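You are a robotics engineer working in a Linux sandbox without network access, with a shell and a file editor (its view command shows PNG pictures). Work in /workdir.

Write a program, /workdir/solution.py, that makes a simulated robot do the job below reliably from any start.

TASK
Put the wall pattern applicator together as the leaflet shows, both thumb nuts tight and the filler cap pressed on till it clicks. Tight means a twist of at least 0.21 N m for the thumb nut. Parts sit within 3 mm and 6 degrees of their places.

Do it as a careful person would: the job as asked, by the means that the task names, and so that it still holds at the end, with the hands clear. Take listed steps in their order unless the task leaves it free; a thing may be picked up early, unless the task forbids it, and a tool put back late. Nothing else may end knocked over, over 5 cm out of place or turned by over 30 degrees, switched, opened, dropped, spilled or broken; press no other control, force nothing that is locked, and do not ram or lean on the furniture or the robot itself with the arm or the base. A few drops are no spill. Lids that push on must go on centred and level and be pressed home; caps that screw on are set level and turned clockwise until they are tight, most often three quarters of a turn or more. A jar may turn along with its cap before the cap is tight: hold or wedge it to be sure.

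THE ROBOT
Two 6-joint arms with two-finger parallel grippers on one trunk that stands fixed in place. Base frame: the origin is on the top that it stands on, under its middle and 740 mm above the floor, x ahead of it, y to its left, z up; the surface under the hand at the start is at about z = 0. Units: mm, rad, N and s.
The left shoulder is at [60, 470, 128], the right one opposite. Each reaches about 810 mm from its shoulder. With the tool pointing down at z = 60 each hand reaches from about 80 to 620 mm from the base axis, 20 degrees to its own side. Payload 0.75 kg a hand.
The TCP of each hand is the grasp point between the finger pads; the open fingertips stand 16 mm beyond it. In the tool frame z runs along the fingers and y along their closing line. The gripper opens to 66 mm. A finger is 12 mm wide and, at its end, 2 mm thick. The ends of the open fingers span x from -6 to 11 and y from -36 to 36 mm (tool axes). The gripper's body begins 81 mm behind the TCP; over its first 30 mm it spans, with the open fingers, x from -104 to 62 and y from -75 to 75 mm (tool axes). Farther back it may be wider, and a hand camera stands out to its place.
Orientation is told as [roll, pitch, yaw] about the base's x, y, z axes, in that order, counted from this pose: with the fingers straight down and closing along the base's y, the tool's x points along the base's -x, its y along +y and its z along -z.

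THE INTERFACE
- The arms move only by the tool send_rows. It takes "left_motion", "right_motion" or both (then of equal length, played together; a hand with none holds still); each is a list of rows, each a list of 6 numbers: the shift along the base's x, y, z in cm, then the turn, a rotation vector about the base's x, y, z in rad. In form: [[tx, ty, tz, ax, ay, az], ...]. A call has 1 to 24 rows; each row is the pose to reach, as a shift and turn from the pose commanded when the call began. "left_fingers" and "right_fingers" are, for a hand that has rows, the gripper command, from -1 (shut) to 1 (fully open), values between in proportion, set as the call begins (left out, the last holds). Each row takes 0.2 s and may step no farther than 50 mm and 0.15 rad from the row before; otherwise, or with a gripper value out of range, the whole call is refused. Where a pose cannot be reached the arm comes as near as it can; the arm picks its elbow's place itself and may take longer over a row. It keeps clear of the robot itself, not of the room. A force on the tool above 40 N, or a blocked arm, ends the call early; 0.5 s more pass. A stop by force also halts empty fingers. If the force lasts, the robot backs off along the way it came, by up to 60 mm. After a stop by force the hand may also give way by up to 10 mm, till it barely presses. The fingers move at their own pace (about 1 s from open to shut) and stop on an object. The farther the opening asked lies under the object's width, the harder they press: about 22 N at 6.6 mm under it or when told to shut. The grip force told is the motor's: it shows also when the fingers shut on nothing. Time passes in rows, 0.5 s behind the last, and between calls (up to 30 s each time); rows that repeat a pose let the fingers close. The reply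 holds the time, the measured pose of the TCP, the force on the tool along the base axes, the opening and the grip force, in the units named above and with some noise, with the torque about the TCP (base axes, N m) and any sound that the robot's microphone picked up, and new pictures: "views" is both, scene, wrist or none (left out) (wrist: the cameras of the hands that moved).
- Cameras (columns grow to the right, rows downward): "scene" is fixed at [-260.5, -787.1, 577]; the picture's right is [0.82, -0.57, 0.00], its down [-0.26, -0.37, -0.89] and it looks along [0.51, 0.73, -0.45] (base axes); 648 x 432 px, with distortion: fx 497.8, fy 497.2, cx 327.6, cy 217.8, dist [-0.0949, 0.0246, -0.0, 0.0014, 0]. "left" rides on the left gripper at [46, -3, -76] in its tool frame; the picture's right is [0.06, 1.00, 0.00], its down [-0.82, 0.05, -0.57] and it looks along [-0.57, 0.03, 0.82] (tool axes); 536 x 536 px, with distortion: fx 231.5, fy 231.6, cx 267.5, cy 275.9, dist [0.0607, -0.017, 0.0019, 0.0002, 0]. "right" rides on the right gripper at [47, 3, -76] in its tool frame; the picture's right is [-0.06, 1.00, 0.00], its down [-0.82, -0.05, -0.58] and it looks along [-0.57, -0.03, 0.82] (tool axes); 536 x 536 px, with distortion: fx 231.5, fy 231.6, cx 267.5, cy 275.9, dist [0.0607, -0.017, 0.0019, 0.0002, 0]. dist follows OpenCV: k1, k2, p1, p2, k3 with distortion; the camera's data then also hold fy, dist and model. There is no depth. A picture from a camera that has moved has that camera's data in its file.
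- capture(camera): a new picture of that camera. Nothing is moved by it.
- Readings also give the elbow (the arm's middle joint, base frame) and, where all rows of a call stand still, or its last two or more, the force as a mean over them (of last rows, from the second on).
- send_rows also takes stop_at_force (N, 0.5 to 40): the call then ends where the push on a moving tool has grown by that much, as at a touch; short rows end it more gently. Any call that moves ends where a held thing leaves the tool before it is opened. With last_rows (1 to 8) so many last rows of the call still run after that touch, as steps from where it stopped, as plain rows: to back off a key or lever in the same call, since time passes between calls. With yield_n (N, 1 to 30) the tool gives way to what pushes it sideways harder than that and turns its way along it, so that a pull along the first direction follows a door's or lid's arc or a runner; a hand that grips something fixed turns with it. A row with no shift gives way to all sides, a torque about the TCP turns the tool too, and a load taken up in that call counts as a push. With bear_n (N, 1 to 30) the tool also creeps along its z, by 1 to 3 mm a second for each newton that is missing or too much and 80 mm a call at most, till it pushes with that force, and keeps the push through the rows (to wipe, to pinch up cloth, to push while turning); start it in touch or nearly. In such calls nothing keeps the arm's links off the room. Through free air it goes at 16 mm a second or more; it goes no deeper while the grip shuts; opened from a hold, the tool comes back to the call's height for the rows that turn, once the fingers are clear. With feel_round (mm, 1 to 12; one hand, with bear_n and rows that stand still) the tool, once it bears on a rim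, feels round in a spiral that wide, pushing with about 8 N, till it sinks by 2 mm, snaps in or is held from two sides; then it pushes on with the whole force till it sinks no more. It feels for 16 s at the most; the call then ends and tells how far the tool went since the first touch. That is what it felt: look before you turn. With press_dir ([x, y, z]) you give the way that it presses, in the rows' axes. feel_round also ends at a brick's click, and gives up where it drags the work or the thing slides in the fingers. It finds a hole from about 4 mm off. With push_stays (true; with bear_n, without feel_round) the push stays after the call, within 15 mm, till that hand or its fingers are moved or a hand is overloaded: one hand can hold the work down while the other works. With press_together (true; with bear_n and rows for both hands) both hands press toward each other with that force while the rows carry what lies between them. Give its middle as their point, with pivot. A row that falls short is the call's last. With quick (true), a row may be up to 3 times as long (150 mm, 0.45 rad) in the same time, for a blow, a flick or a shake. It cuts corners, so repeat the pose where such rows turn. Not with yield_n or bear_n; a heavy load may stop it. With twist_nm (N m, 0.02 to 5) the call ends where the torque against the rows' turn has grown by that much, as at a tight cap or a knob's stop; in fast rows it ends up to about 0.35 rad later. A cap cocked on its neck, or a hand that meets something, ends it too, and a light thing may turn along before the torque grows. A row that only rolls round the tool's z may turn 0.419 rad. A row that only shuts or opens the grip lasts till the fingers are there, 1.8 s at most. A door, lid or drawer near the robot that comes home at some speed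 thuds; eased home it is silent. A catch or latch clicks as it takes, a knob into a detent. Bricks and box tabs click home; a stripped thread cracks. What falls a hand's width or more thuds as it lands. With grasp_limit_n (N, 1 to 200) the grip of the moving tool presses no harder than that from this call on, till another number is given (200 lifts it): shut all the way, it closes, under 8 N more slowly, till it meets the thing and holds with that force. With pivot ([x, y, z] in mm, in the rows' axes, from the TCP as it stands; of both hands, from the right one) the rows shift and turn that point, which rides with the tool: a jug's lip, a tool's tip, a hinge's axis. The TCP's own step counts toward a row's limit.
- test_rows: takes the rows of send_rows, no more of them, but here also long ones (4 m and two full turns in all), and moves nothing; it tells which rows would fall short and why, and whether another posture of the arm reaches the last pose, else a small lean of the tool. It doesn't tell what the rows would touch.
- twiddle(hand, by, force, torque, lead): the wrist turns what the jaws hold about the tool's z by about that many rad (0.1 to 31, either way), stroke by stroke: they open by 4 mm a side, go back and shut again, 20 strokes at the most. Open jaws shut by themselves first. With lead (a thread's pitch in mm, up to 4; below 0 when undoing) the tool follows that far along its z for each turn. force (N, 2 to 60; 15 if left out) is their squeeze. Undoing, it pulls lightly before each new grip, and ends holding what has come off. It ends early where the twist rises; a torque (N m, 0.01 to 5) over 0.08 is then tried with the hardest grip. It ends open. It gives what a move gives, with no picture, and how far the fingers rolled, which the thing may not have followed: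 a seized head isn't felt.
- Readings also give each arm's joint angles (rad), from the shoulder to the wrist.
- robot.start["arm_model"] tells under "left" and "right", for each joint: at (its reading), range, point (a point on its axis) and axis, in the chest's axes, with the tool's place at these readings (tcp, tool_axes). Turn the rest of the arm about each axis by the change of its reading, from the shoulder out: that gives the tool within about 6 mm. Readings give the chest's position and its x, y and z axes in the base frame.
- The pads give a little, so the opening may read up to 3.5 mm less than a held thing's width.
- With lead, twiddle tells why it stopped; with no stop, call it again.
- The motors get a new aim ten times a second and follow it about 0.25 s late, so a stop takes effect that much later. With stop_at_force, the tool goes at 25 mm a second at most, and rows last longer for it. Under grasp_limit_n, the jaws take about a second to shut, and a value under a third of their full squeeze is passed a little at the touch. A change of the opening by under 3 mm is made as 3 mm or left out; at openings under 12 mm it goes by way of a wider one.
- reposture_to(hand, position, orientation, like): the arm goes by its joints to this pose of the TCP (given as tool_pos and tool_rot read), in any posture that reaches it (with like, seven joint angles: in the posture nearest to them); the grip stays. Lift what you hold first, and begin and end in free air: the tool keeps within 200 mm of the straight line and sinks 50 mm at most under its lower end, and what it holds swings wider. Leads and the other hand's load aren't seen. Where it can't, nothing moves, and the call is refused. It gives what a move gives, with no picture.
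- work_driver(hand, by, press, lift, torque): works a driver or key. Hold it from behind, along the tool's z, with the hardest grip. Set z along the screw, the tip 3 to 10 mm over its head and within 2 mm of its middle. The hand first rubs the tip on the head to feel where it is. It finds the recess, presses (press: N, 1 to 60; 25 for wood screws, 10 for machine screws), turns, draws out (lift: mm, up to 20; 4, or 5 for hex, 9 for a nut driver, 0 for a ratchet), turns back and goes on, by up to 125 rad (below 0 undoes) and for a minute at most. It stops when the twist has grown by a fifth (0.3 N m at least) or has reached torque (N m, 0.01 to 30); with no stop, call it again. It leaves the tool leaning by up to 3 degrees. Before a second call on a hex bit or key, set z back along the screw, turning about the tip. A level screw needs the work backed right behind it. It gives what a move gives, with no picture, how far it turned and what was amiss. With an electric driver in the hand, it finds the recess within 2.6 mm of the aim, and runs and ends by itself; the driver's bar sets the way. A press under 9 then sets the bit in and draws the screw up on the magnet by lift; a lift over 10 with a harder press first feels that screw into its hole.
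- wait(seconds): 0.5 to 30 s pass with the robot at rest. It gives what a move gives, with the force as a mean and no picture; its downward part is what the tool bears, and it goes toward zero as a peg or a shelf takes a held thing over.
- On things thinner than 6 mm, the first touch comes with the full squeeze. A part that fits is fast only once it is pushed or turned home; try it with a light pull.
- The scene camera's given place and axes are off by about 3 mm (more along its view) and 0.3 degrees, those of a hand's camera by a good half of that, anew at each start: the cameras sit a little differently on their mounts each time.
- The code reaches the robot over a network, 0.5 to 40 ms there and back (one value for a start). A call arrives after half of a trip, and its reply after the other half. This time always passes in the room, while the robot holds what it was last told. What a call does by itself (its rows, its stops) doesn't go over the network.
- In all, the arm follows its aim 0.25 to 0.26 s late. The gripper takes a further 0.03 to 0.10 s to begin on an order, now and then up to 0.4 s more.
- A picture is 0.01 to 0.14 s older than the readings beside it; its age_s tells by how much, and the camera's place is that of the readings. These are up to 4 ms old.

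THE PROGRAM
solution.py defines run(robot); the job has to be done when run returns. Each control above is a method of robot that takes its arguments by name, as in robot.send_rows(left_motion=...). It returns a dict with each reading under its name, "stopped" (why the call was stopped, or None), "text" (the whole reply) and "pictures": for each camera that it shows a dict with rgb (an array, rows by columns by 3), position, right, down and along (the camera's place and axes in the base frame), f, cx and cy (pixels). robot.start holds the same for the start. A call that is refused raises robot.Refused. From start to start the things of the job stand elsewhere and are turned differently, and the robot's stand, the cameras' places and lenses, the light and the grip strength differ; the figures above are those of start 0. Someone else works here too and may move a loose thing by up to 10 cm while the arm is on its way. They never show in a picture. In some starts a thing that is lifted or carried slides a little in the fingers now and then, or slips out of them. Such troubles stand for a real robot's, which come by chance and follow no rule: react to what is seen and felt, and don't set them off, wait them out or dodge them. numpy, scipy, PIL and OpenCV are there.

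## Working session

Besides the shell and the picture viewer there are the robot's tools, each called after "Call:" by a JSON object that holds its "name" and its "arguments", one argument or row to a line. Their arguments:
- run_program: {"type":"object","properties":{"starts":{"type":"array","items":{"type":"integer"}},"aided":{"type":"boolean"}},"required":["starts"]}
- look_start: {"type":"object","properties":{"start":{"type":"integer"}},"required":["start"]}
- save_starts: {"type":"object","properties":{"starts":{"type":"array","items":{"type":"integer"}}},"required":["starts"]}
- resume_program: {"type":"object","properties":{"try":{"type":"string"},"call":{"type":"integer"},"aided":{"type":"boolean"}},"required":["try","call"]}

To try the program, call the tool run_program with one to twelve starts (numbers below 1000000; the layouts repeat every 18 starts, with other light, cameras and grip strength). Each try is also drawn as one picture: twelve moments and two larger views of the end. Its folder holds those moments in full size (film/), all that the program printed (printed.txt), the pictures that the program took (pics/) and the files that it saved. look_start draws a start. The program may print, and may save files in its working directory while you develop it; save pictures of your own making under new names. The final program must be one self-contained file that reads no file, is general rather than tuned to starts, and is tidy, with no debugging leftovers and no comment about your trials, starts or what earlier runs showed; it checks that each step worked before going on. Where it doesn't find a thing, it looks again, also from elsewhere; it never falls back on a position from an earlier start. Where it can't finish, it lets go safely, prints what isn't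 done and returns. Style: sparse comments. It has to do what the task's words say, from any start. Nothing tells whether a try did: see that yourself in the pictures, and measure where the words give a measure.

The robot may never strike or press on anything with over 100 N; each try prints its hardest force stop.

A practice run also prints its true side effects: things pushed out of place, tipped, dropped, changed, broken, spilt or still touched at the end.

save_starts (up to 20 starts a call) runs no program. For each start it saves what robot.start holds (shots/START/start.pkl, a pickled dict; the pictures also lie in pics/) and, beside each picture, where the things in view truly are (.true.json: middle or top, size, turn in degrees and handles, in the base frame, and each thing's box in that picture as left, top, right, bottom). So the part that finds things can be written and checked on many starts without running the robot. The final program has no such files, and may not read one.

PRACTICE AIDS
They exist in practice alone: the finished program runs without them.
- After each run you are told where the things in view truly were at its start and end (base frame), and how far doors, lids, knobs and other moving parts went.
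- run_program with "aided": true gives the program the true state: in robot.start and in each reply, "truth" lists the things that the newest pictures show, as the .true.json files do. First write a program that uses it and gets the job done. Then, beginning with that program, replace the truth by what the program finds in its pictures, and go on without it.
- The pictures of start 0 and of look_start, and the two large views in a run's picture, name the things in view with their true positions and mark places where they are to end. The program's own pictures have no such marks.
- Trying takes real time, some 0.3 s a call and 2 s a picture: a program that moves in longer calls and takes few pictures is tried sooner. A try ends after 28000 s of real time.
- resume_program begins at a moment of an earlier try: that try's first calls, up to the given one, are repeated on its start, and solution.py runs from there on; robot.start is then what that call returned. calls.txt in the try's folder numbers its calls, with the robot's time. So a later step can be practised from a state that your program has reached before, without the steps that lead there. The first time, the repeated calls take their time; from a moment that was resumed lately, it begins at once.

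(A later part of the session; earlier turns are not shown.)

```bash
cd /workdir && cat p/0_base.py p/1_arm.py
```

```text
"""Assembles the wall pattern applicator with two arms and their wrist cameras.

Lengths are in mm, angles in rad, poses are 4x4 matrices in the base frame.
"""
import copy
import itertools
import math
from collections import namedtuple
from functools import cached_property

import cv2
import numpy as np
from scipy.optimize import least_squares
from scipy.spatial import ConvexHull
from scipy.spatial.transform import Rotation

X, Y, Z = np.eye(3)
DEG = math.pi / 180
norm = np.linalg.norm


class Trouble(Exception):
    """A step did not work out."""


# ---------------------------------------------------------------- poses

def shift(x=0.0, y=0.0, z=0.0):
    M = np.eye(4)
    M[:3, 3] = x, y, z
    return M


def turn(vector):
    M = np.eye(4)
    M[:3, :3] = cv2.Rodrigues(np.array(vector, float))[0]
    return M


def exp(d):
    M = turn(d[3:])
    M[:3, 3] = d[:3]
    return M


def log(M):
    return np.r_[M[:3, 3], Rotation.from_matrix(M[:3, :3]).as_rotvec()]


def inv(M):
    N = np.eye(4)
    N[:3, :3] = M[:3, :3].T
    N[:3, 3] = -M[:3, 3] @ M[:3, :3]
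    return N


def apply(M, points):
    return np.asarray(points, float) @ M[:3, :3].T + M[:3, 3]


def placed(M, point):
    """The orientation of M at another point."""
    N = M.copy()
    N[:3, 3] = point
    return N


def apart(A, B):
    """Distance and angle between two poses."""
    cos = (np.sum(A[:3, :3] * B[:3, :3]) - 1) / 2
    return norm(A[:3, 3] - B[:3, 3]), math.acos(min(1, max(-1, cos)))


DOWN = turn(math.pi * Y)


# ---------------------------------------------------------------- kinematics

SIDE = {"left": -1, "right": 1}
UPPER, FORE, HAND = math.hypot(59.5, 300), 300.0, 199.8
CRANK = math.atan2(59.5, 300)
LOW = np.array([-3.0, -1.75, 0.33, -2.9, 0.25, -2.97])
HIGH = np.array([3.0, 1.2, 3.03, 2.9, 2.15, 2.97])
STIFFNESS = np.array([43, 265, 190, 78, 37, 10.4])  # N m per rad


def shoulder(side):
    return np.array([60.0, -470.0 * SIDE[side], 128.0])


def forward(side, q):
    s = SIDE[side]
    return (shift(*shoulder(side)) @ turn(s * q[0] * Z) @ turn(q[1] * Y) @ shift(59.5, 0, 300)
            @ turn(q[2] * Y) @ shift(z=FORE) @ turn(s * q[3] * Z) @ turn(q[4] * Y)
            @ turn(s * q[5] * Z) @ shift(z=HAND))


def inverse(side, M):
    s = SIDE[side]
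    x, y, z = M[:3, 3] - HAND * M[:3, 2] - shoulder(side)
    cos = (x * x + y * y + z * z - UPPER ** 2 - FORE ** 2) / (2 * UPPER * FORE)
    if abs(cos) > 1:
        return None
    bend, waist = math.acos(cos), math.atan2(y, x)
    lift = math.atan2(math.hypot(x, y), z) - math.atan2(FORE * math.sin(bend), UPPER + FORE * cos)
    ca, sa, cb, sb = math.cos(waist), math.sin(waist), math.cos(lift + bend), math.sin(lift + bend)
    W = np.array([[ca * cb, sa * cb, -sb], [-sa, ca, 0], [ca * sb, sa * sb, cb]]) @ M[:3, :3]
    return np.array([s * waist, lift - CRANK, bend + CRANK, s * math.atan2(W[1, 2], W[0, 2]),
                     math.acos(min(1, max(-1, W[2, 2]))), s * math.atan2(W[2, 1], -W[2, 0])])


def levers(q):
    """How far the upper arm, the forearm and the hand each reach out."""
    pitch = q[1] + q[2]
    return np.array([UPPER * math.sin(q[1] + CRANK), FORE * math.sin(pitch),
                     HAND * (math.sin(pitch) * math.cos(q[4]) + math.cos(pitch) * math.cos(q[3]) * math.sin(q[4]))])


def sag(q):
    """How far each joint's aim has to lead it to bear the arm's weight."""
    upper, fore, hand = levers(q)
    return -1e-5 * np.array([0, 6.4 * upper + 2.9 * fore + 1.1 * hand, 3.6 * fore + 1.7 * hand, 0, 3.3 * hand, 0])


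def friction(q):
    """Half of each joint's dead band; it grows with the load on the joint."""
    upper, fore, _ = levers(q)
    return 1e-3 * np.array([5.2, 1.5 + 0.023 * max(upper + fore, 150), 1.3 + 0.026 * max(fore, 120), 2.5, 2.0, 3.0])


# ---------------------------------------------------------------- one arm

HOP = [(9, 2), (16, 6), (16, 6), (11, 3), (7, 0), (3, 0), (1, 0), (0, 0), (0, 0), (0, 0)]


def way_out(tool):
    """The most upward direction that runs along the pads."""
    way = Z - tool[2, 1] * tool[:3, 1] - 0.01 * tool[:3, 2]
    return way / norm(way)


class Arm:
    """Moves one arm by its true, calibrated tool pose, making up for the joints' friction."""

    def __init__(self, robot, side):
        self.robot, self.side = robot, side
        self.read(robot.start)
        self.command = placed(DOWN, forward(side, self.q + sag(self.q))[:3, 3])
        self.checks = 2  # how many moves have borne out the commanded pose
        self.fix = np.zeros(15)  # joint offsets, base shift, flange error
        self.sightings = []
        self.mount = inv(self.reading) @ camera_pose(robot.start["pictures"][side])
        self.load = self.hold = self.held = None  # the part in the fingers, how it was taken, its pose in the tool's axes
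        self.parked = False

    def read(self, reply):
        side = self.side
        M = shift(*reply[side + "_tool_pos"])
        M[:3, :3] = Rotation.from_euler("xyz", reply[side + "_tool_rot"]).as_matrix()
        self.reading = M @ DOWN
        self.q = np.delete(reply[side + "_joint angles"], 2)
        finer = inverse(side, self.reading)
        if finer is not None and np.abs(finer - self.q).max() < 0.01:
            self.q = finer
        self.width = reply[side + "_gripper_width"]
        self.squeeze = reply[side + "_gripper_force"]
        self.force = np.array(reply[side + "_contact_force"])
        self.twist = -np.dot(reply[side + "_moment"], self.reading[:3, 2])
        self.stopped, self.text = reply["stopped"], reply["text"]

    def tool(self, q=None, fix=None):
        q = self.q if q is None else q
        fix = self.fix if fix is None else fix
        return shift(*fix[6:9]) @ forward(self.side, q + fix[:6]) @ exp(fix[9:])

    def solve(self, M, slack=0.0):
        """Joint readings that put the tool at M, or None."""
        q = inverse(self.side, shift(*-self.fix[6:9]) @ M @ inv(exp(self.fix[9:])))
        if q is None:
            return None
        q -= self.fix[:6]
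        return q if (q > LOW - slack).all() and (q < HIGH + slack).all() else None

    def aim(self):
        aim = inverse(self.side, self.command)
        return self.q + sag(self.q) if aim is None else aim

    def send(self, poses, opening=None, **options):
        start, self.command = self.command, poses[-1]
        options[self.side + "_motion"] = [[float(v) for v in (*(M - start)[:3, 3] / 10, *log(M @ inv(start))[3:])]
                                          for M in poses]
        if opening is not None:
            options[self.side + "_fingers"] = float(np.clip(opening / 33 - 1, -1, 1))
        try:
            self.read(self.robot.send_rows(**options))
        except self.robot.Refused as refusal:
            self.command = start
            raise Trouble(str(refusal)) from None
        short = self.stopped or "out of reach" in self.text
        if short or "bear_n" in options:
            self.command, self.checks = forward(self.side, self.q + sag(self.q)), 1
        if self.load:
            self.load.pose = self.tool() @ self.held
            if self.width < self.hold.width - 5 or "left the tool" in str(self.stopped):
                self.load.known, self.load = False, None
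                raise Trouble("it slipped out of the fingers")
        if short:
            raise Trouble(self.stopped or "the arm fell short")

    def play(self, aims, **options):
        """Sends the joints' aims as rows, with more rows between those that lie too far apart."""
        last, poses = self.aim(), []
        for aim in aims:
            distance, angle = apart(poses[-1] if poses else self.command, forward(self.side, aim))
            n = 1 + int(max(distance / 46, angle / 0.138))
            poses += [forward(self.side, last + (aim - last) * (k + 1) / n) for k in range(n)]
            last = aim
        for k in range(0, len(poses), 24):
            self.send(poses[k:k + 24], **options)

    def relax(self, **options):
        self.play([self.q + sag(self.q)], **options)

    def follow(self, path, **options):
        """Runs through joint vectors, one a row, each joint's aim leading it by its friction."""
        start = mark = self.q
        way, aims = np.zeros(6), []
        lead = np.clip(self.aim() - start - sag(start), -friction(start), friction(start))
        for q in path:
            moving = np.abs(q - mark) > 2e-4
            way = np.where(moving, np.sign(q - mark), way)
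            mark = np.where(moving, q, mark)
            lead = np.where(moving, way * friction(q), lead)
            aims.append(q + sag(q) + lead)
        self.play(aims, **options)
        slid = (way * (self.q - start) > 3e-4) | (np.abs(np.array(path) - start).max(0) > 0.02)
        self.checks += slid.sum() / 6
        self.command = forward(self.side, aims[-1] + slid * (self.q - path[-1]) / min(max(self.checks, 1), 6))

    def paced(self, way, step):
        """Samples way(0..1) into rows of at most step mm that ease out at the end."""
        ts = np.linspace(0, 1, 13)
        poses = [self.tool(way(t)) for t in ts]
        gaps = [apart(a, b) for a, b in zip(poses, poses[1:])]
        run = np.r_[0, np.cumsum([max(d / step, a / 0.1) + 1e-9 for d, a in gaps])]
        ease = min(0.7, run[-1] / 2)
        marks = np.linspace(0, run[-1] - ease, math.ceil(run[-1] - ease) + 1)[1:]
        return [way(t) for t in np.interp([*marks, run[-1] - 0.3 * ease, run[-1], run[-1]], run, ts)]

    def straight(self, start, goal, step=30):
        twist = log(goal @ inv(start))[3:]

        def way(t):
            q = self.solve(placed(turn(t * twist) @ start, (1 - t) * start[:3, 3] + t * goal[:3, 3]), 0.07)
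            if q is None:
                raise Trouble("out of reach")
            return q
        return self.paced(way, step)

    def line(self, goal, step=30, **options):
        self.follow(self.straight(self.tool(), goal, step), **options)

    def arc(self, start, goal):
        return self.paced(lambda t: start + t * (goal - start), 36)

    def swing(self, q, **options):
        self.follow(self.arc(self.q, q), **options)

    def step(self, shifts, twist=(0, 0, 0), **options):
        """Rows as plain shifts of the commanded pose."""
        turned = placed(turn(twist) @ self.command, self.command[:3, 3])
        self.send([shift(*move) @ turned for move in shifts], **options)

    def slide(self, move, **options):
        n = min(20, 1 + int(norm(move) / 2.5))
        self.step([move * min(1, (k + 1) / n) for k in range(n + 2)], **options)

    def align(self, goal, at=(0, 0, 0), within=0.5, angle=0.02, tries=6):
        """Corrects the pose by hops that always end the same way, which leaves the joints' friction the same."""
        side = turn(heading(self, goal[:3, 3]) * Z)[:3, 1]
        for k in range(tries):
            tool = self.tool()
            twist = log(goal @ inv(tool))[3:]
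            miss = apply(goal, at) - apply(tool, at)
            if k and norm(miss * [1, 1, 0.3]) < within + 0.08 * k and (norm(twist) < angle or k > 3):
                break
            twist *= norm(twist) > 0.8 * angle and k in (1, 3)
            move = (0.7 if k > 1 else 1) * miss - np.cross(twist, tool[:3, :3] @ at) + 3 * (k == 0) * Z
            self.step([move + up * Z + aside * side for up, aside in HOP], twist)
        return apply(self.tool(), at) - apply(goal, at)

    def withdraw(self, distance, way=None, **options):
        way = way_out(self.tool()) if way is None else way
        self.line(shift(*distance * way) @ self.tool(), 12, **options)

    def roll(self, angle, pace, **options):
        """Turns about the tool's axis, clockwise as seen from the wrist for a positive angle."""
        n = max(1, math.ceil(abs(angle) / pace))
        self.send([self.command @ turn(angle * (k + 1) / n * Z) for k in range(n)], **options)

    def spring(self, at, force):
        """The change of the joints' aims that makes this point of the tool push with that force."""
        point = apply(self.tool(), at)
        return np.array([(apply(self.tool(self.q + 1e-4 * e), at) - point) @ force * 10 for e in np.eye(6)]) / STIFFNESS

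    def grip(self, opening, **options):
        self.send([self.command], opening, **options)

    def look(self):
        return View(self, self.robot.capture(camera=self.side)["pictures"][self.side])
```

```bash
cd /workdir && cat p/2_view.py p/3_parts.py
```

```text
# ---------------------------------------------------------------- shapes

def hull(corners):
    """A convex solid as rows (normal, offset); inside, every row is negative."""
    planes = ConvexHull(corners).equations
    return planes[np.unique(planes.round(4), axis=0, return_index=True)[1]]


def cuboid(low, high):
    return np.c_[np.r_[np.eye(3), -np.eye(3)], np.r_[-np.maximum(low, high), np.minimum(low, high)]]


def moved(solids, M):
    back = inv(M)
    return [solid @ back for solid in solids]


def hidden(solids, eye, points, grow):
    """Which points lie behind or inside the solids, grown by so many mm, seen from the eye."""
    mask = np.zeros(len(points), bool)
    rays = points - eye
    for solid in solids:
        slope = rays @ solid[:, :3].T + 1e-12
        t = (grow - solid[:, 3] - solid[:, :3] @ eye) / slope
        mask |= np.where(slope < 0, t, 0).max(1) < np.where(slope < 0, 1, t).min(1).clip(None, 1)
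    return mask


def clearance(solids, points):
    return min(((points @ solid[:, :3].T + solid[:, 3]).max(1).min(initial=np.inf) for solid in solids), default=np.inf)


class Shape:
    """Edges to look for in pictures, with solids and surface points to keep clear of."""

    def __init__(self, spacing):
        self.spacing = spacing
        self.points, self.tangents, self.cloud = (np.zeros((0, 3)) for _ in range(3))
        self.solids, self.bulks, self.barrels = [], [], []

    def edges(self, points, tangents):
        self.points = np.r_[self.points, points]
        self.tangents = np.r_[self.tangents, np.broadcast_to(tangents, points.shape)]

    def line(self, a, b, spacing=None):
        a, b = np.array(a, float), np.array(b, float)
        length = norm(b - a)
        n = max(1, round(length / (spacing or self.spacing)))
        end = min(0.25, 0.8 / length)
        self.edges(a + (end + (1 - 2 * end) * (np.arange(n)[:, None] + 0.5) / n) * (b - a), (b - a) / length)

    def outline(self, corners, spacing=None):
        for a, b in zip(corners, corners[1:] + corners[:1]):
            self.line(a, b, spacing)

    def rectangle(self, x0, x1, y0, y1, z, spacing=None):
        self.outline([(x0, y0, z), (x1, y0, z), (x1, y1, z), (x0, y1, z)], spacing)

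    def circle(self, centre, radius, n, axis=2):
        a = np.arange(n) * 2 * math.pi / n
        plane = np.roll(np.eye(3), -axis - 1, 0)[:2]
        self.edges(centre + radius * np.c_[np.cos(a), np.sin(a)] @ plane, np.c_[-np.sin(a), np.cos(a)] @ plane)

    def box(self, low, high, drawn=False, grain=5):
        self.solids.append(cuboid(low, high))
        self.bulks.append(np.array(list(itertools.product(*zip(low, high))), float))
        steps = [np.linspace(a, b, math.ceil(abs(b - a) / grain) + 1) for a, b in zip(low, high)]
        grid = np.stack(np.meshgrid(*steps), -1).reshape(-1, 3)
        self.cloud = np.r_[self.cloud, grid[((grid == low) | (grid == high)).any(1)]]
        if drawn:
            for z in low[2], high[2]:
                self.rectangle(low[0], high[0], low[1], high[1], z)
            for x, y in itertools.product((low[0], high[0]), (low[1], high[1])):
                self.line((x, y, low[2]), (x, y, high[2]), 2)

    def barrel(self, foot, radius, length, n=0, axis=2):
        axes, foot = np.roll(np.eye(3), -axis - 1, 0), np.array(foot, float)
        sides = 8 if radius < 5 else 20
        a = np.arange(sides) * 2 * math.pi / sides
        ring = np.c_[np.cos(a), np.sin(a)] @ axes[:2]
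        normals = np.r_[ring, [axes[2], -axes[2]]]
        self.solids.append(np.c_[normals, -normals @ foot - np.r_[[radius * math.cos(a[1] / 2)] * sides, length, 0]])
        along = np.linspace(0, length, math.ceil(length / 5) + 1)[:, None, None] * axes[2]
        self.bulks.append((foot + radius * ring + along[[0, -1]]).reshape(-1, 3))
        self.cloud = np.r_[self.cloud, (foot + radius * ring + along).reshape(-1, 3), [foot, foot + length * axes[2]]]
        if n:
            self.barrels.append((foot, axes[2], radius, length * np.linspace(0.15, 0.85, n)[:, None]))

    @cached_property
    def middle(self):
        return (self.cloud.min(0) + self.cloud.max(0)) / 2

    @cached_property
    def radius(self):
        return norm(self.cloud - self.middle, axis=1).max()

    def seen_from(self, eye):
        """Edge points and tangents that the shape itself does not hide."""
        points, tangents = [self.points], [self.tangents]
        for foot, axis, radius, heights in self.barrels:
            out = eye - foot - axis * ((eye - foot) @ axis)
            k = min(radius / norm(out), 1)
            out = out / norm(out)
            across = np.cross(axis, out) * math.sqrt(1 - k * k)
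            for side in -1, 1:
                points.append(foot + radius * (k * out + side * across) + heights * axis)
                tangents.append(np.broadcast_to(axis, points[-1].shape))
        points, tangents = np.concatenate(points), np.concatenate(tangents)
        shown = ~hidden(self.solids, eye, points, -0.15)
        return points[shown], tangents[shown]


FINGER = np.array([(-1.4, 0, 16.6), (8.4, 0, 16.6), (8.4, 1.9, 16.6), (-1.4, 1.9, 16.6), (16.7, 20.3, -25),
                   (-16, 20.3, -25), (-27, 3, -55), (24, 3, -55), (24, 30, -60), (-27, 30, -60)])
FINGER_SOLID = hull(FINGER)
PALM = [((-35, -75, -112), (25, 75, -75)), ((-105, -23, -128), (-35, 23, -80)),
        ((25, -12, -100), (56, 12, -50)), ((-40, -40, -235), (62, 40, -100))]
PALM_SOLIDS = [cuboid(*box) for box in PALM]
PALM_CORNERS = np.array([corner for box in PALM for corner in itertools.product(*zip(*box))], float)


def finger_solids(width):
    solid = FINGER_SOLID @ shift(y=-width / 2)
    return [solid, solid * [1, -1, 1, 1]]


def finger_corners(width):
    corners = FINGER + width / 2 * Y
    return [corners, corners * [1, -1, 1]]


def finger_shape(width):
    shape = Shape(1.5)
    for s in -1, 1:
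        y = s * width / 2
        shape.line((8.42, y + s * 1.88, 16.6), (16.65, y + s * 20.32, -25))
        shape.line((-1.4, y - s * 0.08, 16.6), (-23.56, y + s * 6.02, -45))
        shape.line((-1.4, y - s * 0.08, 16.6), (8.42, y - s * 0.08, 16.6), 1)
    return shape


# ---------------------------------------------------------------- pictures

HUES = {"red": (345, 26, 0.45), "orange": (11, 17, 0.35), "wood": (28, 16, 0.25), "yellow": (38.5, 22, 0.25),
        "green": (95, 70, 0.15), "blue": (205, 35, 0.45)}  # first hue, span, least saturation
TINTS = {name: k for k, name in enumerate(["bare", "pale", *HUES])}


def camera_pose(picture):
    u, _, v = np.linalg.svd(np.array([picture["right"], picture["down"], picture["along"]]).T)
    M = shift(*picture["position"])
    M[:3, :3] = u @ v
    return M


class View:
    """A picture from a wrist camera."""

    def __init__(self, arm, picture):
        self.arm, self.q, self.width = arm, arm.q.copy(), arm.width
        self.rgb = picture["rgb"]
        self.size = self.rgb.shape[0]
        self.lens = np.array([[picture["f"], 0, picture["cx"]], [0, picture["fy"], picture["cy"]], [0, 0, 1]])
        self.dist = np.array(picture["dist"], float)
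        self.image = cv2.GaussianBlur(self.rgb.astype(np.float32), (0, 0), 0.6)
        self.update()

    def update(self):
        self.tool = self.arm.tool(self.q)
        self.pose = self.tool @ self.arm.mount
        self.eye, self.back = self.pose[:3, 3], inv(self.pose)

    def pixels(self, points):
        points = apply(self.back, points)
        k1, k2, p1, p2 = self.dist[:4]
        x, y = (np.clip(points[..., i] / np.maximum(points[..., 2], 1e-3), -1.6, 1.6) for i in (0, 1))
        r = x * x + y * y
        k = 1 + r * (k1 + k2 * r)
        u = x * k + 2 * p1 * x * y + p2 * (r + 2 * x * x)
        v = y * k + p1 * (r + 2 * y * y) + 2 * p2 * x * y
        return np.stack([u, v], -1) * self.lens.diagonal()[:2] + self.lens[:2, 2]

    def ground(self, pixels, z):
        """Where the pixels' rays meet the level z."""
        flat = cv2.undistortPoints(np.array(pixels, float).reshape(-1, 1, 2), self.lens, self.dist)[:, 0]
        rays = np.c_[flat, np.ones(len(flat))] @ self.pose[:3, :3].T
        return self.eye + rays * ((z - self.eye[2]) / np.minimum(rays[:, 2], -1e-3))[:, None]

    @cached_property
    def free(self):
        """Pixels that the fingers leave free."""
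        mask = np.ones((self.size, self.size), np.uint8)
        t = np.linspace(0, 1, 7)[:, None, None, None]
        for corners in finger_corners(self.width):
            chords = (t * corners[:, None] + (1 - t) * corners).reshape(-1, 3)
            cv2.fillConvexPoly(mask, cv2.convexHull(self.pixels(apply(self.tool, chords)).astype(np.int32)), 0)
        mask[[0, -1]] = mask[:, [0, -1]] = mask[int(0.8 * self.size):] = 0
        return cv2.erode(mask, np.ones((7, 7))) > 0

    def sample(self, layer, pixels):
        at = (pixels + 0.5).astype(int).clip(0, self.size - 1)
        return layer[at[..., 1], at[..., 0]]

    def shows(self, points):
        return self.sample(self.free, self.pixels(points))

    @cached_property
    def contrast(self):
        """How well an edge of each of eight directions fits at each pixel."""
        image = cv2.GaussianBlur(self.image, (0, 0), 0.8)
        gx, gy = cv2.Sobel(image, -1, 1, 0) / 8, cv2.Sobel(image, -1, 0, 1) / 8
        xx, xy, yy = (gx * gx).sum(2), (gx * gy).sum(2), (gy * gy).sum(2)
        slopes = [np.sqrt(np.abs(xx * c * c + 2 * xy * c * s + yy * s * s))
                  for c, s in ((math.cos(a), math.sin(a)) for a in np.arange(8) * math.pi / 8)]
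        total = np.sqrt(xx + yy) + 8
        return np.array([100 * (slopes[k] - slopes[k - 4]) / total * self.free for k in range(8)], np.int8)

    @cached_property
    def tints(self):
        """A layer for each of TINTS that marks the pixels of that tint."""
        top, bottom = self.image.max(2), self.image.min(2)
        bare = (top - bottom < 0.25 * top) & (top > 60) & (top < 230) & self.free
        table = np.median(self.image[bare if bare.sum() > 2000 else self.free], 0) + 1
        for spread in (161, 161), (61, 61):
            ratio = self.image / table
            top, bottom = ratio.max(2), ratio.min(2)
            bare = ((top - bottom < 0.12 * top) & (top > 0.7) & (top < 1.17) & self.free).astype(np.float32)[..., None]
            table = (cv2.blur(self.image * bare, spread) + 0.01 * table) / (cv2.blur(bare, spread)[..., None] + 0.01)
        hue, saturation, value = cv2.split(cv2.cvtColor((self.image / table).astype(np.float32), cv2.COLOR_RGB2HSV))
        grey = (saturation < 0.22) & (value > 0.55)
        pale = grey & (value + 2.5 * saturation * (abs(hue - 50) < 25) > 1.17)
        hues = [(saturation > least) & (value > 0.3) & ((hue - low) % 360 < span) for low, span, least in HUES.values()]
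        return np.dstack([grey & ~pale, pale, *hues])


# ---------------------------------------------------------------- fitting shapes to pictures

def trace(view, shape, M, blinds=None):
    """The shape's visible edge points with their pixels and the edges' normals there."""
    points, tangents = shape.seen_from(apply(inv(M), view.eye))
    world = apply(M, points)
    pixels = view.pixels(world)
    keep = (pixels > 4).all(1) & (pixels < view.size - 5).all(1)
    if blinds is not None:
        keep &= ~hidden(moved(finger_solids(view.width), view.tool), view.eye, world, 1.3)
        keep &= ~hidden(blinds, view.eye, world, 0.8)
    along = view.pixels(world[keep] + 0.1 * tangents[keep] @ M[:3, :3].T) - pixels[keep]
    along /= norm(along, axis=1, keepdims=True) + 1e-12
    return points[keep], pixels[keep], along[:, ::-1] * [-1, 1]


def match(view, pixels, normals, reach):
    """Offset along each normal to the likeliest edge within reach, and a weight for it."""
    steps = np.arange(-reach - 1.5, reach + 1.6, 0.5)
    line = pixels[:, None] + normals[:, None] * steps[:, None]
    aside = (normals[:, ::-1] * [-1, 1])[:, None]
    profile = sum(cv2.remap(view.image, (line + k * aside).astype(np.float32), None, cv2.INTER_CUBIC,
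                            borderMode=cv2.BORDER_REPLICATE) for k in (-1, 0, 1)) / 3
    slope = norm(profile[:, 2:] - profile[:, :-2], axis=2)
    before, here, after = slope[:, :-2], slope[:, 1:-1], slope[:, 2:]
    merit = ((here >= after) & (here > before)) * np.minimum(here, 25) * np.exp(-1.4 * (steps[2:-2] / reach) ** 2)
    best = np.arange(len(pixels)), merit.argmax(1)
    a, b, c = before[best], here[best], after[best]
    offset = steps[2:-2][best[1]] + 0.25 * (a - c) / np.minimum(a - 2 * b + c, -1e-6)
    return offset, ((merit[best] > 0) & (b > 4.5)) * np.minimum(b / 20, 1)


Fit = namedtuple("Fit", "pose score count information")


def fit(shape, M, views, doubt, reaches=(4, 3, 2, 1.5), blinds=(), axes=None):
    """Refines the pose M; doubt is how far off it may be along and about the given axes."""
    axes = placed(np.eye(4), M[:3, 3]) if axes is None else axes
    local = inv(axes) @ M
    prior = np.diag(1 / np.array(doubt, float) ** 2)
    d, information, good, count = np.zeros(6), prior, 0, 0
    for reach in (*reaches, reaches[-1]):
        M = axes @ exp(d) @ local
        slopes, offsets, weights = [], [], []
        for view in views:
            points, pixels, normals = trace(view, shape, M, blinds)
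            if len(points):
                world = apply(M, points)
                push = np.stack([((view.pixels(world + 0.01 * e) - pixels) * normals).sum(1) * 100
                                 for e in axes[:3, :3].T], 1)
                slopes.append(np.c_[push, np.cross(apply(exp(d) @ local, points) - d[:3], push)])
                for store, value in zip((offsets, weights), match(view, pixels, normals, reach)):
                    store.append(value)
        if not slopes:
            return Fit(M, 0, 0, prior)
        J, offset, weight = np.concatenate(slopes), np.concatenate(offsets), np.concatenate(weights)
        step = np.zeros(6)
        for scale in 0.6, 0.4, 0.25, 0.25:
            w = weight ** 2 / (1 + ((offset - J @ step) / (scale * reach)) ** 2)
            information = J.T @ (J * w[:, None]) + prior
            step = np.linalg.solve(information, J.T @ (w * offset) - prior @ d)
        d = d + step
        good, count = ((np.abs(offset - J @ step) < 0.7) & (weight > 0)).sum(), len(offset)
    return Fit(axes @ exp(d) @ local, good / count, count, information)


def search(shape, guesses, views, reach, step, best=3, slack=0):
    """Slides each guess over the table and returns the poses whose edges fit best; views may differ by slack steps."""
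    span = np.arange(-reach, reach + 0.01, step)
    moves = np.stack(np.meshgrid(span, span), -1).reshape(-1, 2)
    found = []
    for M in guesses:
        total, count = np.zeros(len(moves)), 10
        for view in views:
            points, pixels, normals = trace(view, shape, M)
            pick = np.flatnonzero(view.sample(view.free, pixels))
            pick = pick[::1 + len(pick) // 120]
            world, pixels = apply(M, points[pick]), pixels[pick]
            way = np.round(np.arctan2(normals[pick, 1], normals[pick, 0]) * 8 / math.pi).astype(int) % 8
            drift = np.stack([view.pixels(world + e) - pixels for e in (X, Y)], 1)
            at = (pixels[:, None] + moves @ drift + 0.5).astype(int).clip(0, view.size - 1)
            merit = view.contrast[way[:, None], at[..., 1], at[..., 0]].sum(0).astype(np.float32)
            near = cv2.dilate(merit.reshape(len(span), -1), np.ones((2 * slack + 1,) * 2)).ravel()
            total += 0.8 * near + 0.2 * merit
            count += len(pick)
        found.append((total.max() / count, shift(*moves[total.argmax()]) @ M))
    return [M for _, M in sorted(found, key=lambda f: -f[0])[:best]]


def best_fit(shape, guesses, views, doubt, **options):
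    return max((fit(shape, M, views, doubt, **options) for M in guesses),
               key=lambda f: f.score * f.count / (f.count + 10))


# ---------------------------------------------------------------- the kit

TOP = 56  # the frame's top above the table
RAIL = 107  # pockets and studs lie this far to each side
STUD, PIN, SLOT, NECK = -26, 26, 86, (120, -50)


def frame_shape():
    shape = Shape(4)
    for s in -1, 1:
        shape.box((-88, s * 96, 0), (140, s * 118, TOP))
        shape.line((-88, s * 118, TOP), (140, s * 118, TOP))
        shape.line((-88, s * 96, TOP), (83, s * 96, TOP))
        shape.line((-88, s * 96, TOP), (-88, s * 118, TOP))
        for x in -88, 140:
            shape.line((x, s * 118, 28), (x, s * 118, TOP))
        for x in -52, 0, 52:
            shape.rectangle(x - 10.4, x + 10.4, s * RAIL - 7.4, s * RAIL + 7.4, TOP, 2)
        for x in SLOT - 2, SLOT + 2:
            shape.line((x, s * 96, TOP), (x, s * RAIL, TOP), 2)
        shape.line((SLOT - 2, s * RAIL, TOP), (SLOT + 2, s * RAIL, TOP), 2)
        shape.barrel((STUD, s * RAIL, TOP), 3, 34)
        shape.barrel((PIN, s * RAIL, TOP), 3, 28)
    shape.box((96, -96, 0), (140, 96, TOP))
    shape.line((96, -96, TOP), (96, 96, TOP))
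    shape.line((140, -118, TOP), (140, 118, TOP))
    shape.box((-88, -96, 0), (-83, 96, 42))
    for x in -88, -83:
        shape.line((x, -96, 42), (x, 96, 42))
    shape.barrel((*NECK, TOP), 10, 8, 3)
    for radius in 10, 6.5:
        shape.circle((*NECK, TOP + 8), radius, 24)
    shape.barrel((140, 0, 40), 15, 94, axis=0)
    return shape


def block_shape():
    shape = Shape(1.6)
    half = [(10, 0), (10, 26), (7.3, 26), (4.3, 22), (4.3, 12.5)]
    profile = half + [(-x, z) for x, z in half[::-1]]
    for y in -7, 7:
        shape.outline([(x, y, z) for x, z in profile])
    for x, z in profile:
        if z != 22:
            shape.line((x, -7, z), (x, 7, z))
    shape.box((-10, -7, 0), (10, 7, 12.5))
    for s in -1, 1:
        shape.box((s * 10, -7, 0), (s * 4.3, 7, 22))
        shape.box((s * 10, -7, 0), (s * 7.3, 7, 26))
    return shape


def roller_shape():
    shape = Shape(4)
    shape.barrel((0, -74.5, 0), 25, 149, 20, axis=1)
    for s in -1, 1:
        shape.circle((0, s * 74.5, 0), 25, 40, axis=1)
        shape.barrel((0, s * 84.75 - 10.25, 0), 9.7, 20.5, 8, axis=1)
        shape.circle((0, s * 95, 0), 9.7, 20, axis=1)
        shape.barrel((0, s * 105.5 - 10.5, 0), 4, 21, 6, axis=1)
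    return shape


def wiper_shape():
    shape = Shape(5)
    shape.box((-1.5, -106, 0), (1.5, 106, 33), drawn=True)
    shape.box((-6, -69, 33), (6, 69, 45), drawn=True)
    return shape


def stand_shape():
    shape = Shape(4)
    shape.box((-118, -14, 0), (118, 14, 20), drawn=True)
    return shape


def bar_shape():
    shape = Shape(3)
    shape.box((-68, -10, 0), (68, 10, 10), drawn=True)
    for x, z in itertools.product((STUD, PIN), (0, 10)):
        shape.circle((x, 0, z), 3.5, 16)
    return shape


def nut_shape():
    shape = Shape(2)
    shape.barrel((0, 0, 6), 14.1, 10, 4)
    shape.barrel((0, 0, 0), 7, 6)
    for z, radius, n in (6, 14.1, 30), (16, 14.1, 30), (16, 3, 14), (0, 3, 14), (0, 7, 20):
        shape.circle((0, 0, z), radius, n)
    return shape


def cap_shape():
    shape = Shape(2)
    shape.barrel((0, 0, 0), 13.8, 15, 5)
    shape.barrel((0, 0, 0), 12.8, 16)
    for z, radius in (0, 10.3), (0, 13.8), (15.6, 13.2):
        shape.circle((0, 0, z), radius, 30)
    return shape


FRAME = frame_shape()
```

```bash
cd /workdir && cat p/4_calib.py p/5_plan.py p/6_find.py
```

```text
# ---------------------------------------------------------------- calibration

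def heading(arm, point):
    x, y, _ = point - shoulder(arm.side)
    return math.atan2(y, x)


def outward(azimuth, tilt=0.0, lean=0.0, spin=0.0):
    """Tool orientation that points down, tilted away along the azimuth."""
    return turn(azimuth * Z) @ turn(-tilt * Y) @ turn(lean * X) @ turn(spin * Z) @ DOWN


def around_shoulder(arm, azimuth, radius, z, tilt=0):
    a = SIDE[arm.side] * azimuth * DEG
    x, y, _ = shoulder(arm.side)
    return placed(outward(a, tilt * DEG), (x + radius * math.cos(a), y + radius * math.sin(a), z))


def viewpoint(arm, point, distance, tilt=0, lean=0, spin=0):
    """Joints that show the point above the fingertips, tilting farther as the reach needs it."""
    for more in range(0, 65, 5):
        R = outward(heading(arm, point), (tilt + more) * DEG, lean * DEG, spin * DEG)
        q = arm.solve(placed(R, point - R[:3, :3] @ (arm.mount[:3, 3] + distance * np.array([-0.15, 0, 0.99]))))
        if q is not None and q[2] > 0.65:
            return q
    return None


def find_mount(arm, views):
    """Finds how the camera sits on the hand from the fingers' outline."""
    blend = copy.copy(views[0])
    blend.image = np.mean([view.image for view in views], 0)
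    found = fit(finger_shape(blend.width), blend.tool, [blend], [2, 2, 2, 0.002, 0.002, 0.002],
                (12, 10, 8, 5, 3, 2), None, blend.pose)
    if found.score > 0.5:
        arm.mount = inv(found.pose) @ blend.pose


def frame_outline(views):
    """Rough middle and turn (but for quarter turns) of the green frame."""
    x, y = np.meshgrid(np.arange(0, 800, 4.0), np.arange(-600, 600, 4.0))
    grid = np.stack([x, y, np.full_like(x, TOP - 10)], -1)
    votes, seen = 0, 0
    for view in views:
        pixels = view.pixels(grid)
        green = view.tints[..., TINTS["green"]] & view.free
        votes, seen = votes + view.sample(green, pixels), seen + view.sample(view.free, pixels)
    mask = cv2.morphologyEx((votes > 0.45 * seen).astype(np.uint8), cv2.MORPH_OPEN, np.ones((7, 7)))
    n, labels, stats, _ = cv2.connectedComponentsWithStats(mask)
    if n < 2 or stats[1:, 4].max() < 1200:
        return None
    middle, _, angle = cv2.minAreaRect(grid[labels == 1 + stats[1:, 4].argmax()][:, :2].astype(np.float32))
    return shift(*middle) @ turn(angle * DEG * Z)


def sight_frame(view, guesses, wide):
    """Fits the frame in one picture and keeps the result to calibrate that arm."""
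    if wide:
        tips = [(0, 0, 0), (0.05, 0, 0), (-0.05, 0, 0), (0, 0.05, 0), (0, -0.05, 0)]
        eye = shift(*view.eye)
        guesses = [eye @ turn(tip) @ inv(eye) @ M @ turn(a * Z)
                   for M in guesses for tip in tips for a in np.arange(-0.09, 0.1, 0.03)]
        guesses = [placed(M, (*view.ground(view.pixels(M[:3, 3]), 0)[0, :2], 0)) for M in guesses]
    guesses = search(FRAME, guesses, [view], 44 if wide else 14, 2, 4 if wide else 1)
    M = best_fit(FRAME, guesses, [view], [15] * 3 + [0.06] * 3, reaches=(8, 6, 4, 3, 2)).pose
    found = fit(FRAME, M, [view], [15] * 3 + [0.06] * 3, (2, 1.5), axes=M)
    if found.score < 0.65 or found.count < 150:
        return None
    lever = inv(found.pose) @ view.pose
    carry = np.block([[np.eye(3), np.cross(np.eye(3), lever[:3, 3])], [np.zeros((3, 3)), np.eye(3)]])
    spread = np.linalg.inv(found.information) + carry @ np.diag([0.25 ** 2] * 3 + [6e-4 ** 2] * 3) @ carry.T
    view.arm.sightings.append((view.q, lever, np.linalg.cholesky(np.linalg.inv(spread)).T))
    return found.pose


def calibrate(arms, frame):
    """Fits each arm's errors and the frame's pose to all sightings; returns that pose."""
    doubt = np.r_[[0.05] * 6, [4] * 3, [0.6] * 3, [0.003] * 3]

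    def pose(x):
        return shift(*x[:2]) @ turn(x[2] * Z)

    def misfit(x):
        out = []
        for arm, fix in zip(arms, x[3:].reshape(2, -1)):
            out.append(fix / doubt)
            for q, lever, weight in arm.sightings:
                out.append(weight @ log(lever @ inv(arm.tool(q, fix) @ arm.mount) @ pose(x)))
        return np.concatenate(out)

    start = np.r_[frame[:2, 3], math.atan2(frame[1, 0], frame[0, 0]), arms[0].fix, arms[1].fix]
    x = least_squares(misfit, start, loss="soft_l1", f_scale=3, x_scale=np.r_[5, 5, 0.02, doubt, doubt],
                      ftol=1e-3, max_nfev=15).x
    arms[0].fix, arms[1].fix = x[3:].reshape(2, -1)
    return pose(x)


# ---------------------------------------------------------------- parts and ways to hold them

Hold = namedtuple("Hold", "pose width cost")
Patch = namedtuple("Patch", "tint length width level")
HALVES = [np.eye(4), turn(math.pi * Z)]
ROUND = [turn(a * DEG * Z) for a in range(0, 360, 30)]
UPRIGHT, AROUND, DIAMETERS = range(-50, 51, 10), range(-180, 180, 10), range(0, 180, 15)


def holds(centre, width, spins, reach, tilts=UPRIGHT, leans=(0,), ahead=2.0, cost=0.0):
    """Tool poses in a part's axes; the fingertips pass the centre by reach."""
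    return [Hold(shift(*centre) @ turn(lean * DEG * Y) @ turn((spin + flip) * DEG * Z) @ DOWN @ turn(tilt * DEG * Y)
                 @ shift(-ahead, 0, reach - 16.6), width, cost)
            for lean in leans for spin in spins for flip in (0, 180) for tilt in tilts]


class Kind:
    """A sort of thing: how it looks from above, how it can lie, how it is held to go in and otherwise."""

    def __init__(self, name, shape, patch, turns=((0, 0, 0),), lifts=(0,), twins=HALVES, grips=(), others=(),
                 entry=0, loose=1):
        self.name, self.shape, self.patch, self.lifts, self.twins = name, shape, patch, lifts, twins
        self.grips, self.holds = list(grips), [*grips, *others]
        self.entry, self.loose = entry, loose  # it enters its seat so far and is let go so far above it
        self.long = patch.length > patch.width
        extent = np.ptp(shape.cloud, axis=0)
        self.lengthwise = turn((extent[1] > 2 * extent[0]) * math.pi / 2 * Z)
        self.rests = [self.settled(turn(np.multiply(angles, DEG)) @ self.lengthwise) for angles in turns]
        self.steady = [rest for rest, angles in zip(self.rests, turns) if sum(angles) % 90 == 0]

    def settled(self, M):
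        """The pose of this orientation that rests on the table at the origin."""
        return shift(*-apply(M, self.shape.middle)[:2], -apply(M, self.shape.cloud)[:, 2].min()) @ M

    @cached_property
    def stances(self):
        """The poses to try at a patch of its tint."""
        poses = []
        for rest, yaw in itertools.product(self.rests, (-2, 0, 2, 178, 180, 182) if self.long else range(0, 360, 10)):
            M = turn(yaw * DEG * Z) @ rest
            if all(apart(M @ twin, other)[1] > 0.01 for twin in self.twins for other in poses):
                poses.append(M)
        return poses


def roller(name, tint):
    return Kind(name, roller_shape(), Patch(tint, 149, 48, 35), lifts=(15, 0), entry=14, loose=0,
                grips=holds((0, 0, 0), 50, [90], 3, leans=range(-30, 31, 10)))


BLOCK = Kind("bearing block", block_shape(), Patch("pale", 20, 20, 14),
             [(0, 0, 0), (90, 0, 0), (0, 90, 0), (180, 0, 0)], entry=12, loose=3, grips=holds((0, 0, 13), 14, [0], 3),
             others=holds((0, 0, 10), 14, [0], 3, AROUND, cost=1) + holds((0, 0, 12), 20, [90], 2, AROUND, cost=1.5))
SPONGE, PATTERN, SCOOP = map(roller, ("sponge roller", "pattern roller", "scoop roller"), ("yellow", "red", "blue"))
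WIPER = Kind("wiper", wiper_shape(), Patch("pale", 212, 33, 5), [(0, 0, 0), (82, 0, 0), (180, 0, 0)], entry=15.5,
             grips=[hold for y in (0, -25, 25) for hold in holds((0, y, 39), 12, [90], 5, cost=abs(y) / 40)],
             others=[hold for y in (-35, 35) for hold in holds((1.5, y, 22.5), 45.5, [90], 0, [0], [-82], cost=1)
                     + holds((0, y, 16), 3, [90], 3, [180], cost=1)])
BAR = Kind("keeper bar", bar_shape(), Patch("pale", 136, 20, 10), [(0, 0, 0), (25, 0, 0), (90, 0, 0)], (0, 8), entry=20,
           grips=holds((0, 0, 7), 20, [0], 5) + holds((0, 0, 7), 20, [0], 2, cost=1.5))
NUT = Kind("thumb nut", nut_shape(), Patch("yellow", 28, 28, 14), [(0, 0, 0), (40, 0, 0), (90, 0, 0), (180, 0, 0)],
           twins=ROUND, entry=10, grips=holds((0, 0, 10), 28, DIAMETERS, 6, [0], ahead=0),
           others=holds((0, 0, 10), 28, DIAMETERS, 5) + holds((0, 0, 9), 28, DIAMETERS, 2, AROUND, cost=1.5))
CAP = Kind("filler cap", cap_shape(), Patch("orange", 28, 28, 14), [(0, 0, 0), (90, 0, 0), (180, 0, 0)],
           twins=ROUND, entry=8, loose=2, grips=holds((0, 0, 10), 28, DIAMETERS, 5),
           others=holds((0, 0, 8), 28, DIAMETERS, 2, AROUND, cost=1.5))
STAND = Kind("wiper stand", stand_shape(), Patch("wood", 236, 28, 14))


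class Part:
    def __init__(self, kind, pose=None):
        self.kind, self.shape, self.pose = kind, kind.shape, pose
        self.known, self.seated = pose is not None, False

    @property
    def middle(self):
        return apply(self.pose, self.shape.middle)

    def meets(self, other):
        points = apply(inv(other.pose) @ self.pose, np.r_[self.shape.cloud, [self.shape.middle]])
        return norm(self.middle - other.middle) < 14 or clearance(other.shape.solids, points) < -4.5


def surroundings():
    """The leaflet that leans beyond the frame's handle, and the jig, in the frame's axes."""
    shape = Shape(1)
    for k in range(9):
        shape.box((215 + 22 * k, 22, 0), (237 + 22 * k, 458, 30 * k + 35), grain=20)
    shape.box((-100, -130, 0), (152, 130, 24), grain=8)
    return shape


def trunk():
    shape = Shape(1)
    shape.barrel((0, 0, 0), 52, 40)
    shape.barrel((0, 0, 0), 28, 400)
    return shape


def hand():
    shape = Shape(1)
    for box in *PALM, ((-16, -45, -25), (17, 45, 17)), ((-27, -55, -75), (25, 55, -25)):
        shape.box(*box, grain=12)
    return shape


SURROUNDINGS, TRUNK, OTHER_HAND = surroundings(), trunk(), hand()
FINGER_POINTS = np.array([FINGER[a] + t * (FINGER[b] - FINGER[a]) for t in np.linspace(0, 1, 9)
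                          for a, b in ((0, 1), (2, 3), (2, 4), (3, 5), (0, 6), (1, 7))])


def room(tool, opening, things):
    """The hand's least distance from the table and from the things."""
    fingers = FINGER_POINTS + opening / 2 * Y
    points = apply(tool, np.r_[fingers, fingers * [1, -1, 1]])
    least = min(points[:, 2].min(), apply(tool, PALM_CORNERS)[:, 2].min())
    solids, wrist = finger_solids(opening) + PALM_SOLIDS, apply(tool, -100 * Z)
    for shape, M in things:
        if norm(apply(M, shape.middle) - wrist) < shape.radius + 175:
            cloud = apply(inv(tool) @ M, shape.cloud)
            cloud = cloud[(np.abs(cloud[:, :2]) < 125).all(1) & (cloud[:, 2] < 36)]
            if len(cloud):
                least = min(least, clearance(solids, cloud), clearance(shape.solids, apply(inv(M), points)))
    return least


def passable(tool, opening, things, least):
    return all(room(shift(*distance * way_out(tool)) @ tool, opening, things) > least for distance in (0, 12, 30))


def strain(arm, tool):
    """How awkward it is for the arm to work at this pose; None where it cannot."""
    low = arm.solve(tool, -0.04)
    if low is None or arm.solve(shift(z=30) @ tool, -0.02) is None:
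        return None
    margin = np.minimum(low - LOW, HIGH - low)
    return ((0.12 / (margin + 0.05)).clip(0.25).sum() - 1.5 + (low[5] / 2.5) ** 2 + max(0, 1.0 - low[2]) * 2
            + 3.5 * (1 + tool[2, 2]))


# ---------------------------------------------------------------- finding things

CELL = 3


class Overview:
    """The tints that some views show, as seen from straight above."""

    def __init__(self, views, centre=(360, 0), reach=(390, 640)):
        self.views, self.levels = views, {}
        spans = (np.arange(c - r, c + r, CELL) for c, r in zip(centre, reach))
        self.cells = np.stack(np.meshgrid(*spans, indexing="ij"), -1)

    def layer(self, tint, z):
        if z not in self.levels:
            grid = np.dstack([self.cells, np.full(self.cells.shape[:2], z)])
            total, weights = 0, 1e-9
            for view in self.views:
                pixels = view.pixels(grid)
                tints = view.sample(view.tints, pixels)
                weight = view.sample(view.free, pixels) * (300 / norm(grid - view.eye, axis=-1)) ** 4
                weight *= 1 - 0.9 * tints[..., TINTS["green"]]
                total, weights = total + tints * weight[..., None], weights + weight
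            self.levels[z] = (total / weights[..., None]).astype(np.float32)
        return self.levels[z][..., TINTS[tint]]

    def covered(self, things, z, margin=0):
        """The cells where the things reach above the level z."""
        mask = np.zeros(self.cells.shape[:2], np.uint8)
        for shape, M in things:
            for corners in shape.bulks:
                corners = apply(M, corners)
                if corners[:, 2].max() > z:
                    cells = np.round((corners[:, :2] - self.cells[0, 0]) / CELL).astype(np.int32)
                    cv2.fillConvexPoly(mask, cv2.convexHull(cells[:, ::-1].copy()), 1)
        return cv2.dilate(mask, np.ones((2 * margin + 1,) * 2)) > 0

    def peaks(self, patch, lift, count, things):
        """Poses where the tint stands out in the patch's outline, off the things, with how well it does."""
        z = patch.level + lift
        layer, bare = self.layer(patch.tint, z), self.layer("bare", z)
        span = np.arange(-(patch.length // 2 // CELL) - 4, patch.length // 2 // CELL + 5) * CELL
        x, y = np.meshgrid(span, span, indexing="ij")
        yaws = np.arange(0, 180, 3) * DEG if patch.length > patch.width else [0]
        merits = []
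        for a in yaws:
            along, across = x * math.cos(a) + y * math.sin(a), y * math.cos(a) - x * math.sin(a)
            out = np.maximum(abs(along) - patch.length / 2, abs(across) - patch.width / 2)
            out = out if len(yaws) > 1 else np.hypot(x, y) - patch.width / 2
            inner, ring = out < -1, (out > 3) & (out < 10)
            merits.append(cv2.filter2D(layer, -1, inner / inner.sum() - ring / ring.sum())
                          * cv2.filter2D(0.5 + 0.5 * bare, -1, ring / ring.sum()))
        merit, yaw = np.max(merits, 0) * ~self.covered(things, lift + 9), np.argmax(merits, 0)
        tops = np.argwhere((merit >= cv2.dilate(merit, np.ones((9, 9)))) & (merit > 0.05))
        tops = sorted(map(tuple, tops), key=lambda top: -merit[top])[:count]
        return [(merit[top], shift(*self.cells[top], lift) @ turn(yaws[yaw[top]] * Z)) for top in tops]

    def clutter(self, things):
        """Whatever else stands on the table, as clouds of points."""
        clouds, known = [], self.covered(things, 0, 3)
        for z, top in (5, 8), (14, 18), (35, 38), (50, 60):
            mask = ((self.layer("bare", z) < 0.25) & ~known).astype(np.uint8)
            mask = cv2.morphologyEx(mask, cv2.MORPH_OPEN, np.ones((3, 3)))
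            inside = cv2.erode(mask, np.ones((3, 3)))
            inside[::4, ::4] = 0
            clouds += [(*cell, top) for cell in self.cells[mask > inside]]
        clouds, shapes = np.array(clouds, float).reshape(-1, 3), []
        for tile in np.unique(clouds[:, :2] // 150, axis=0):
            shapes.append(Shape(1))
            shapes[-1].cloud = clouds[(clouds[:, :2] // 150 == tile).all(1)]
        return shapes


def evidence(found):
    """How strongly a fit speaks for its pose; parts mostly stand upright."""
    return (found.score - 0.4) * math.sqrt(found.count) * (1.15 if found.pose[2, 2] > 0.95 else 1)


def recognise(kind, guesses, views, blinds):
    """The guess that fits best in the nearest views, and how well; the views need not quite agree."""
    middle = apply(guesses[0], kind.shape.middle)
    outline = apply(guesses[0], kind.shape.cloud[::7])

    def worth(view):
        return (view.shows(outline) & ~hidden(blinds, view.eye, outline, 0)).mean() ** 3 / norm(view.eye - middle)

    views = [view for view in sorted(views, key=worth)[-3:] if worth(view) > 1e-4]
    if not views:
        return 0, guesses[0]
    upright = [M for M in guesses if M[2, 2] > 0.95]
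    trials = [[fit(kind.shape, search(kind.shape, [M], [view], 3, 1)[0], [view], [2, 2, 0.3, 0.01, 0.01, 0.08],
                   (2, 1.5), blinds, shift(*apply(M, kind.shape.middle))) for view in views]
              for some in (upright, [M for M in guesses if M[2, 2] <= 0.95])
              for M in search(kind.shape, some, views, 15 if kind.long else 9, 1.5, 2, slack=2)]
    fits = max(trials, key=lambda fits: sum(map(evidence, fits)))
    return np.mean([found.score * found.count / (found.count + 5) for found in fits]), fits[-1].pose


def candidates(kind, count, overview, lifts, things, blinds):
    """Poses in which the overview may show things of that kind, each with its merit."""
    found = []
    for lift in lifts:
        for merit, M in overview.peaks(kind.patch, lift, 3 * count + 3, things):
            score, pose = recognise(kind, [M @ stance for stance in kind.stances], overview.views, blinds)
            found.append((score + 0.25 * merit - 0.05 * (lift not in kind.lifts), pose))
    return found


def measure(part, views, blinds):
    """The part's pose from close by, whichever way it lies."""
    kind, shape, middle = part.kind, part.shape, part.middle
    x, y, _ = (part.pose @ inv(kind.lengthwise))[:3, 0]
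    foot = shift(*middle[:2], apply(part.pose, shape.cloud)[:, 2].min()) @ turn(math.atan2(y, x) * Z)
    swings = (-0.03, 0, 0.03) if kind.long else (-0.12, 0, 0.12)
    near = [shift(*middle + z * Z) @ turn(a * Z) @ shift(*-middle) @ part.pose for a in swings for z in range(-8, 9, 4)]
    far = [shift(z=z) @ foot @ stance for stance in kind.stances for z in (-3, 3)]

    def fitted(M, tilt, reaches=(4, 3, 2, 1.5)):
        return fit(shape, M, views, [4, 4, 4, tilt, tilt, 0.2], reaches, blinds, shift(*apply(M, shape.middle)))

    guesses = search(shape, near, views, 14, 1) + search(shape, far, views, 14, 1, 4)
    best = max((fitted(M, 0.005) for M in guesses), key=evidence)
    pivot = shift(*apply(best.pose, shape.middle)) @ placed(foot, (0, 0, 0))
    tips = [(0, 0), (0.2, 0), (-0.2, 0)] + [(0, k * (0.05 if kind.long else 0.2)) for k in (-1, 1)]
    tipped = [pivot @ turn((*tip, 0)) @ inv(pivot) @ best.pose for tip in tips]
    tipped = max((fitted(M, 0.2, (7, 5, 3, 2, 1.5)) for M in tipped), key=evidence)
    if evidence(tipped) > 1.12 * evidence(best):
        best = tipped
    return best._replace(pose=min((best.pose @ twin for twin in kind.twins), key=lambda M: apart(M, part.pose)[1]))
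```

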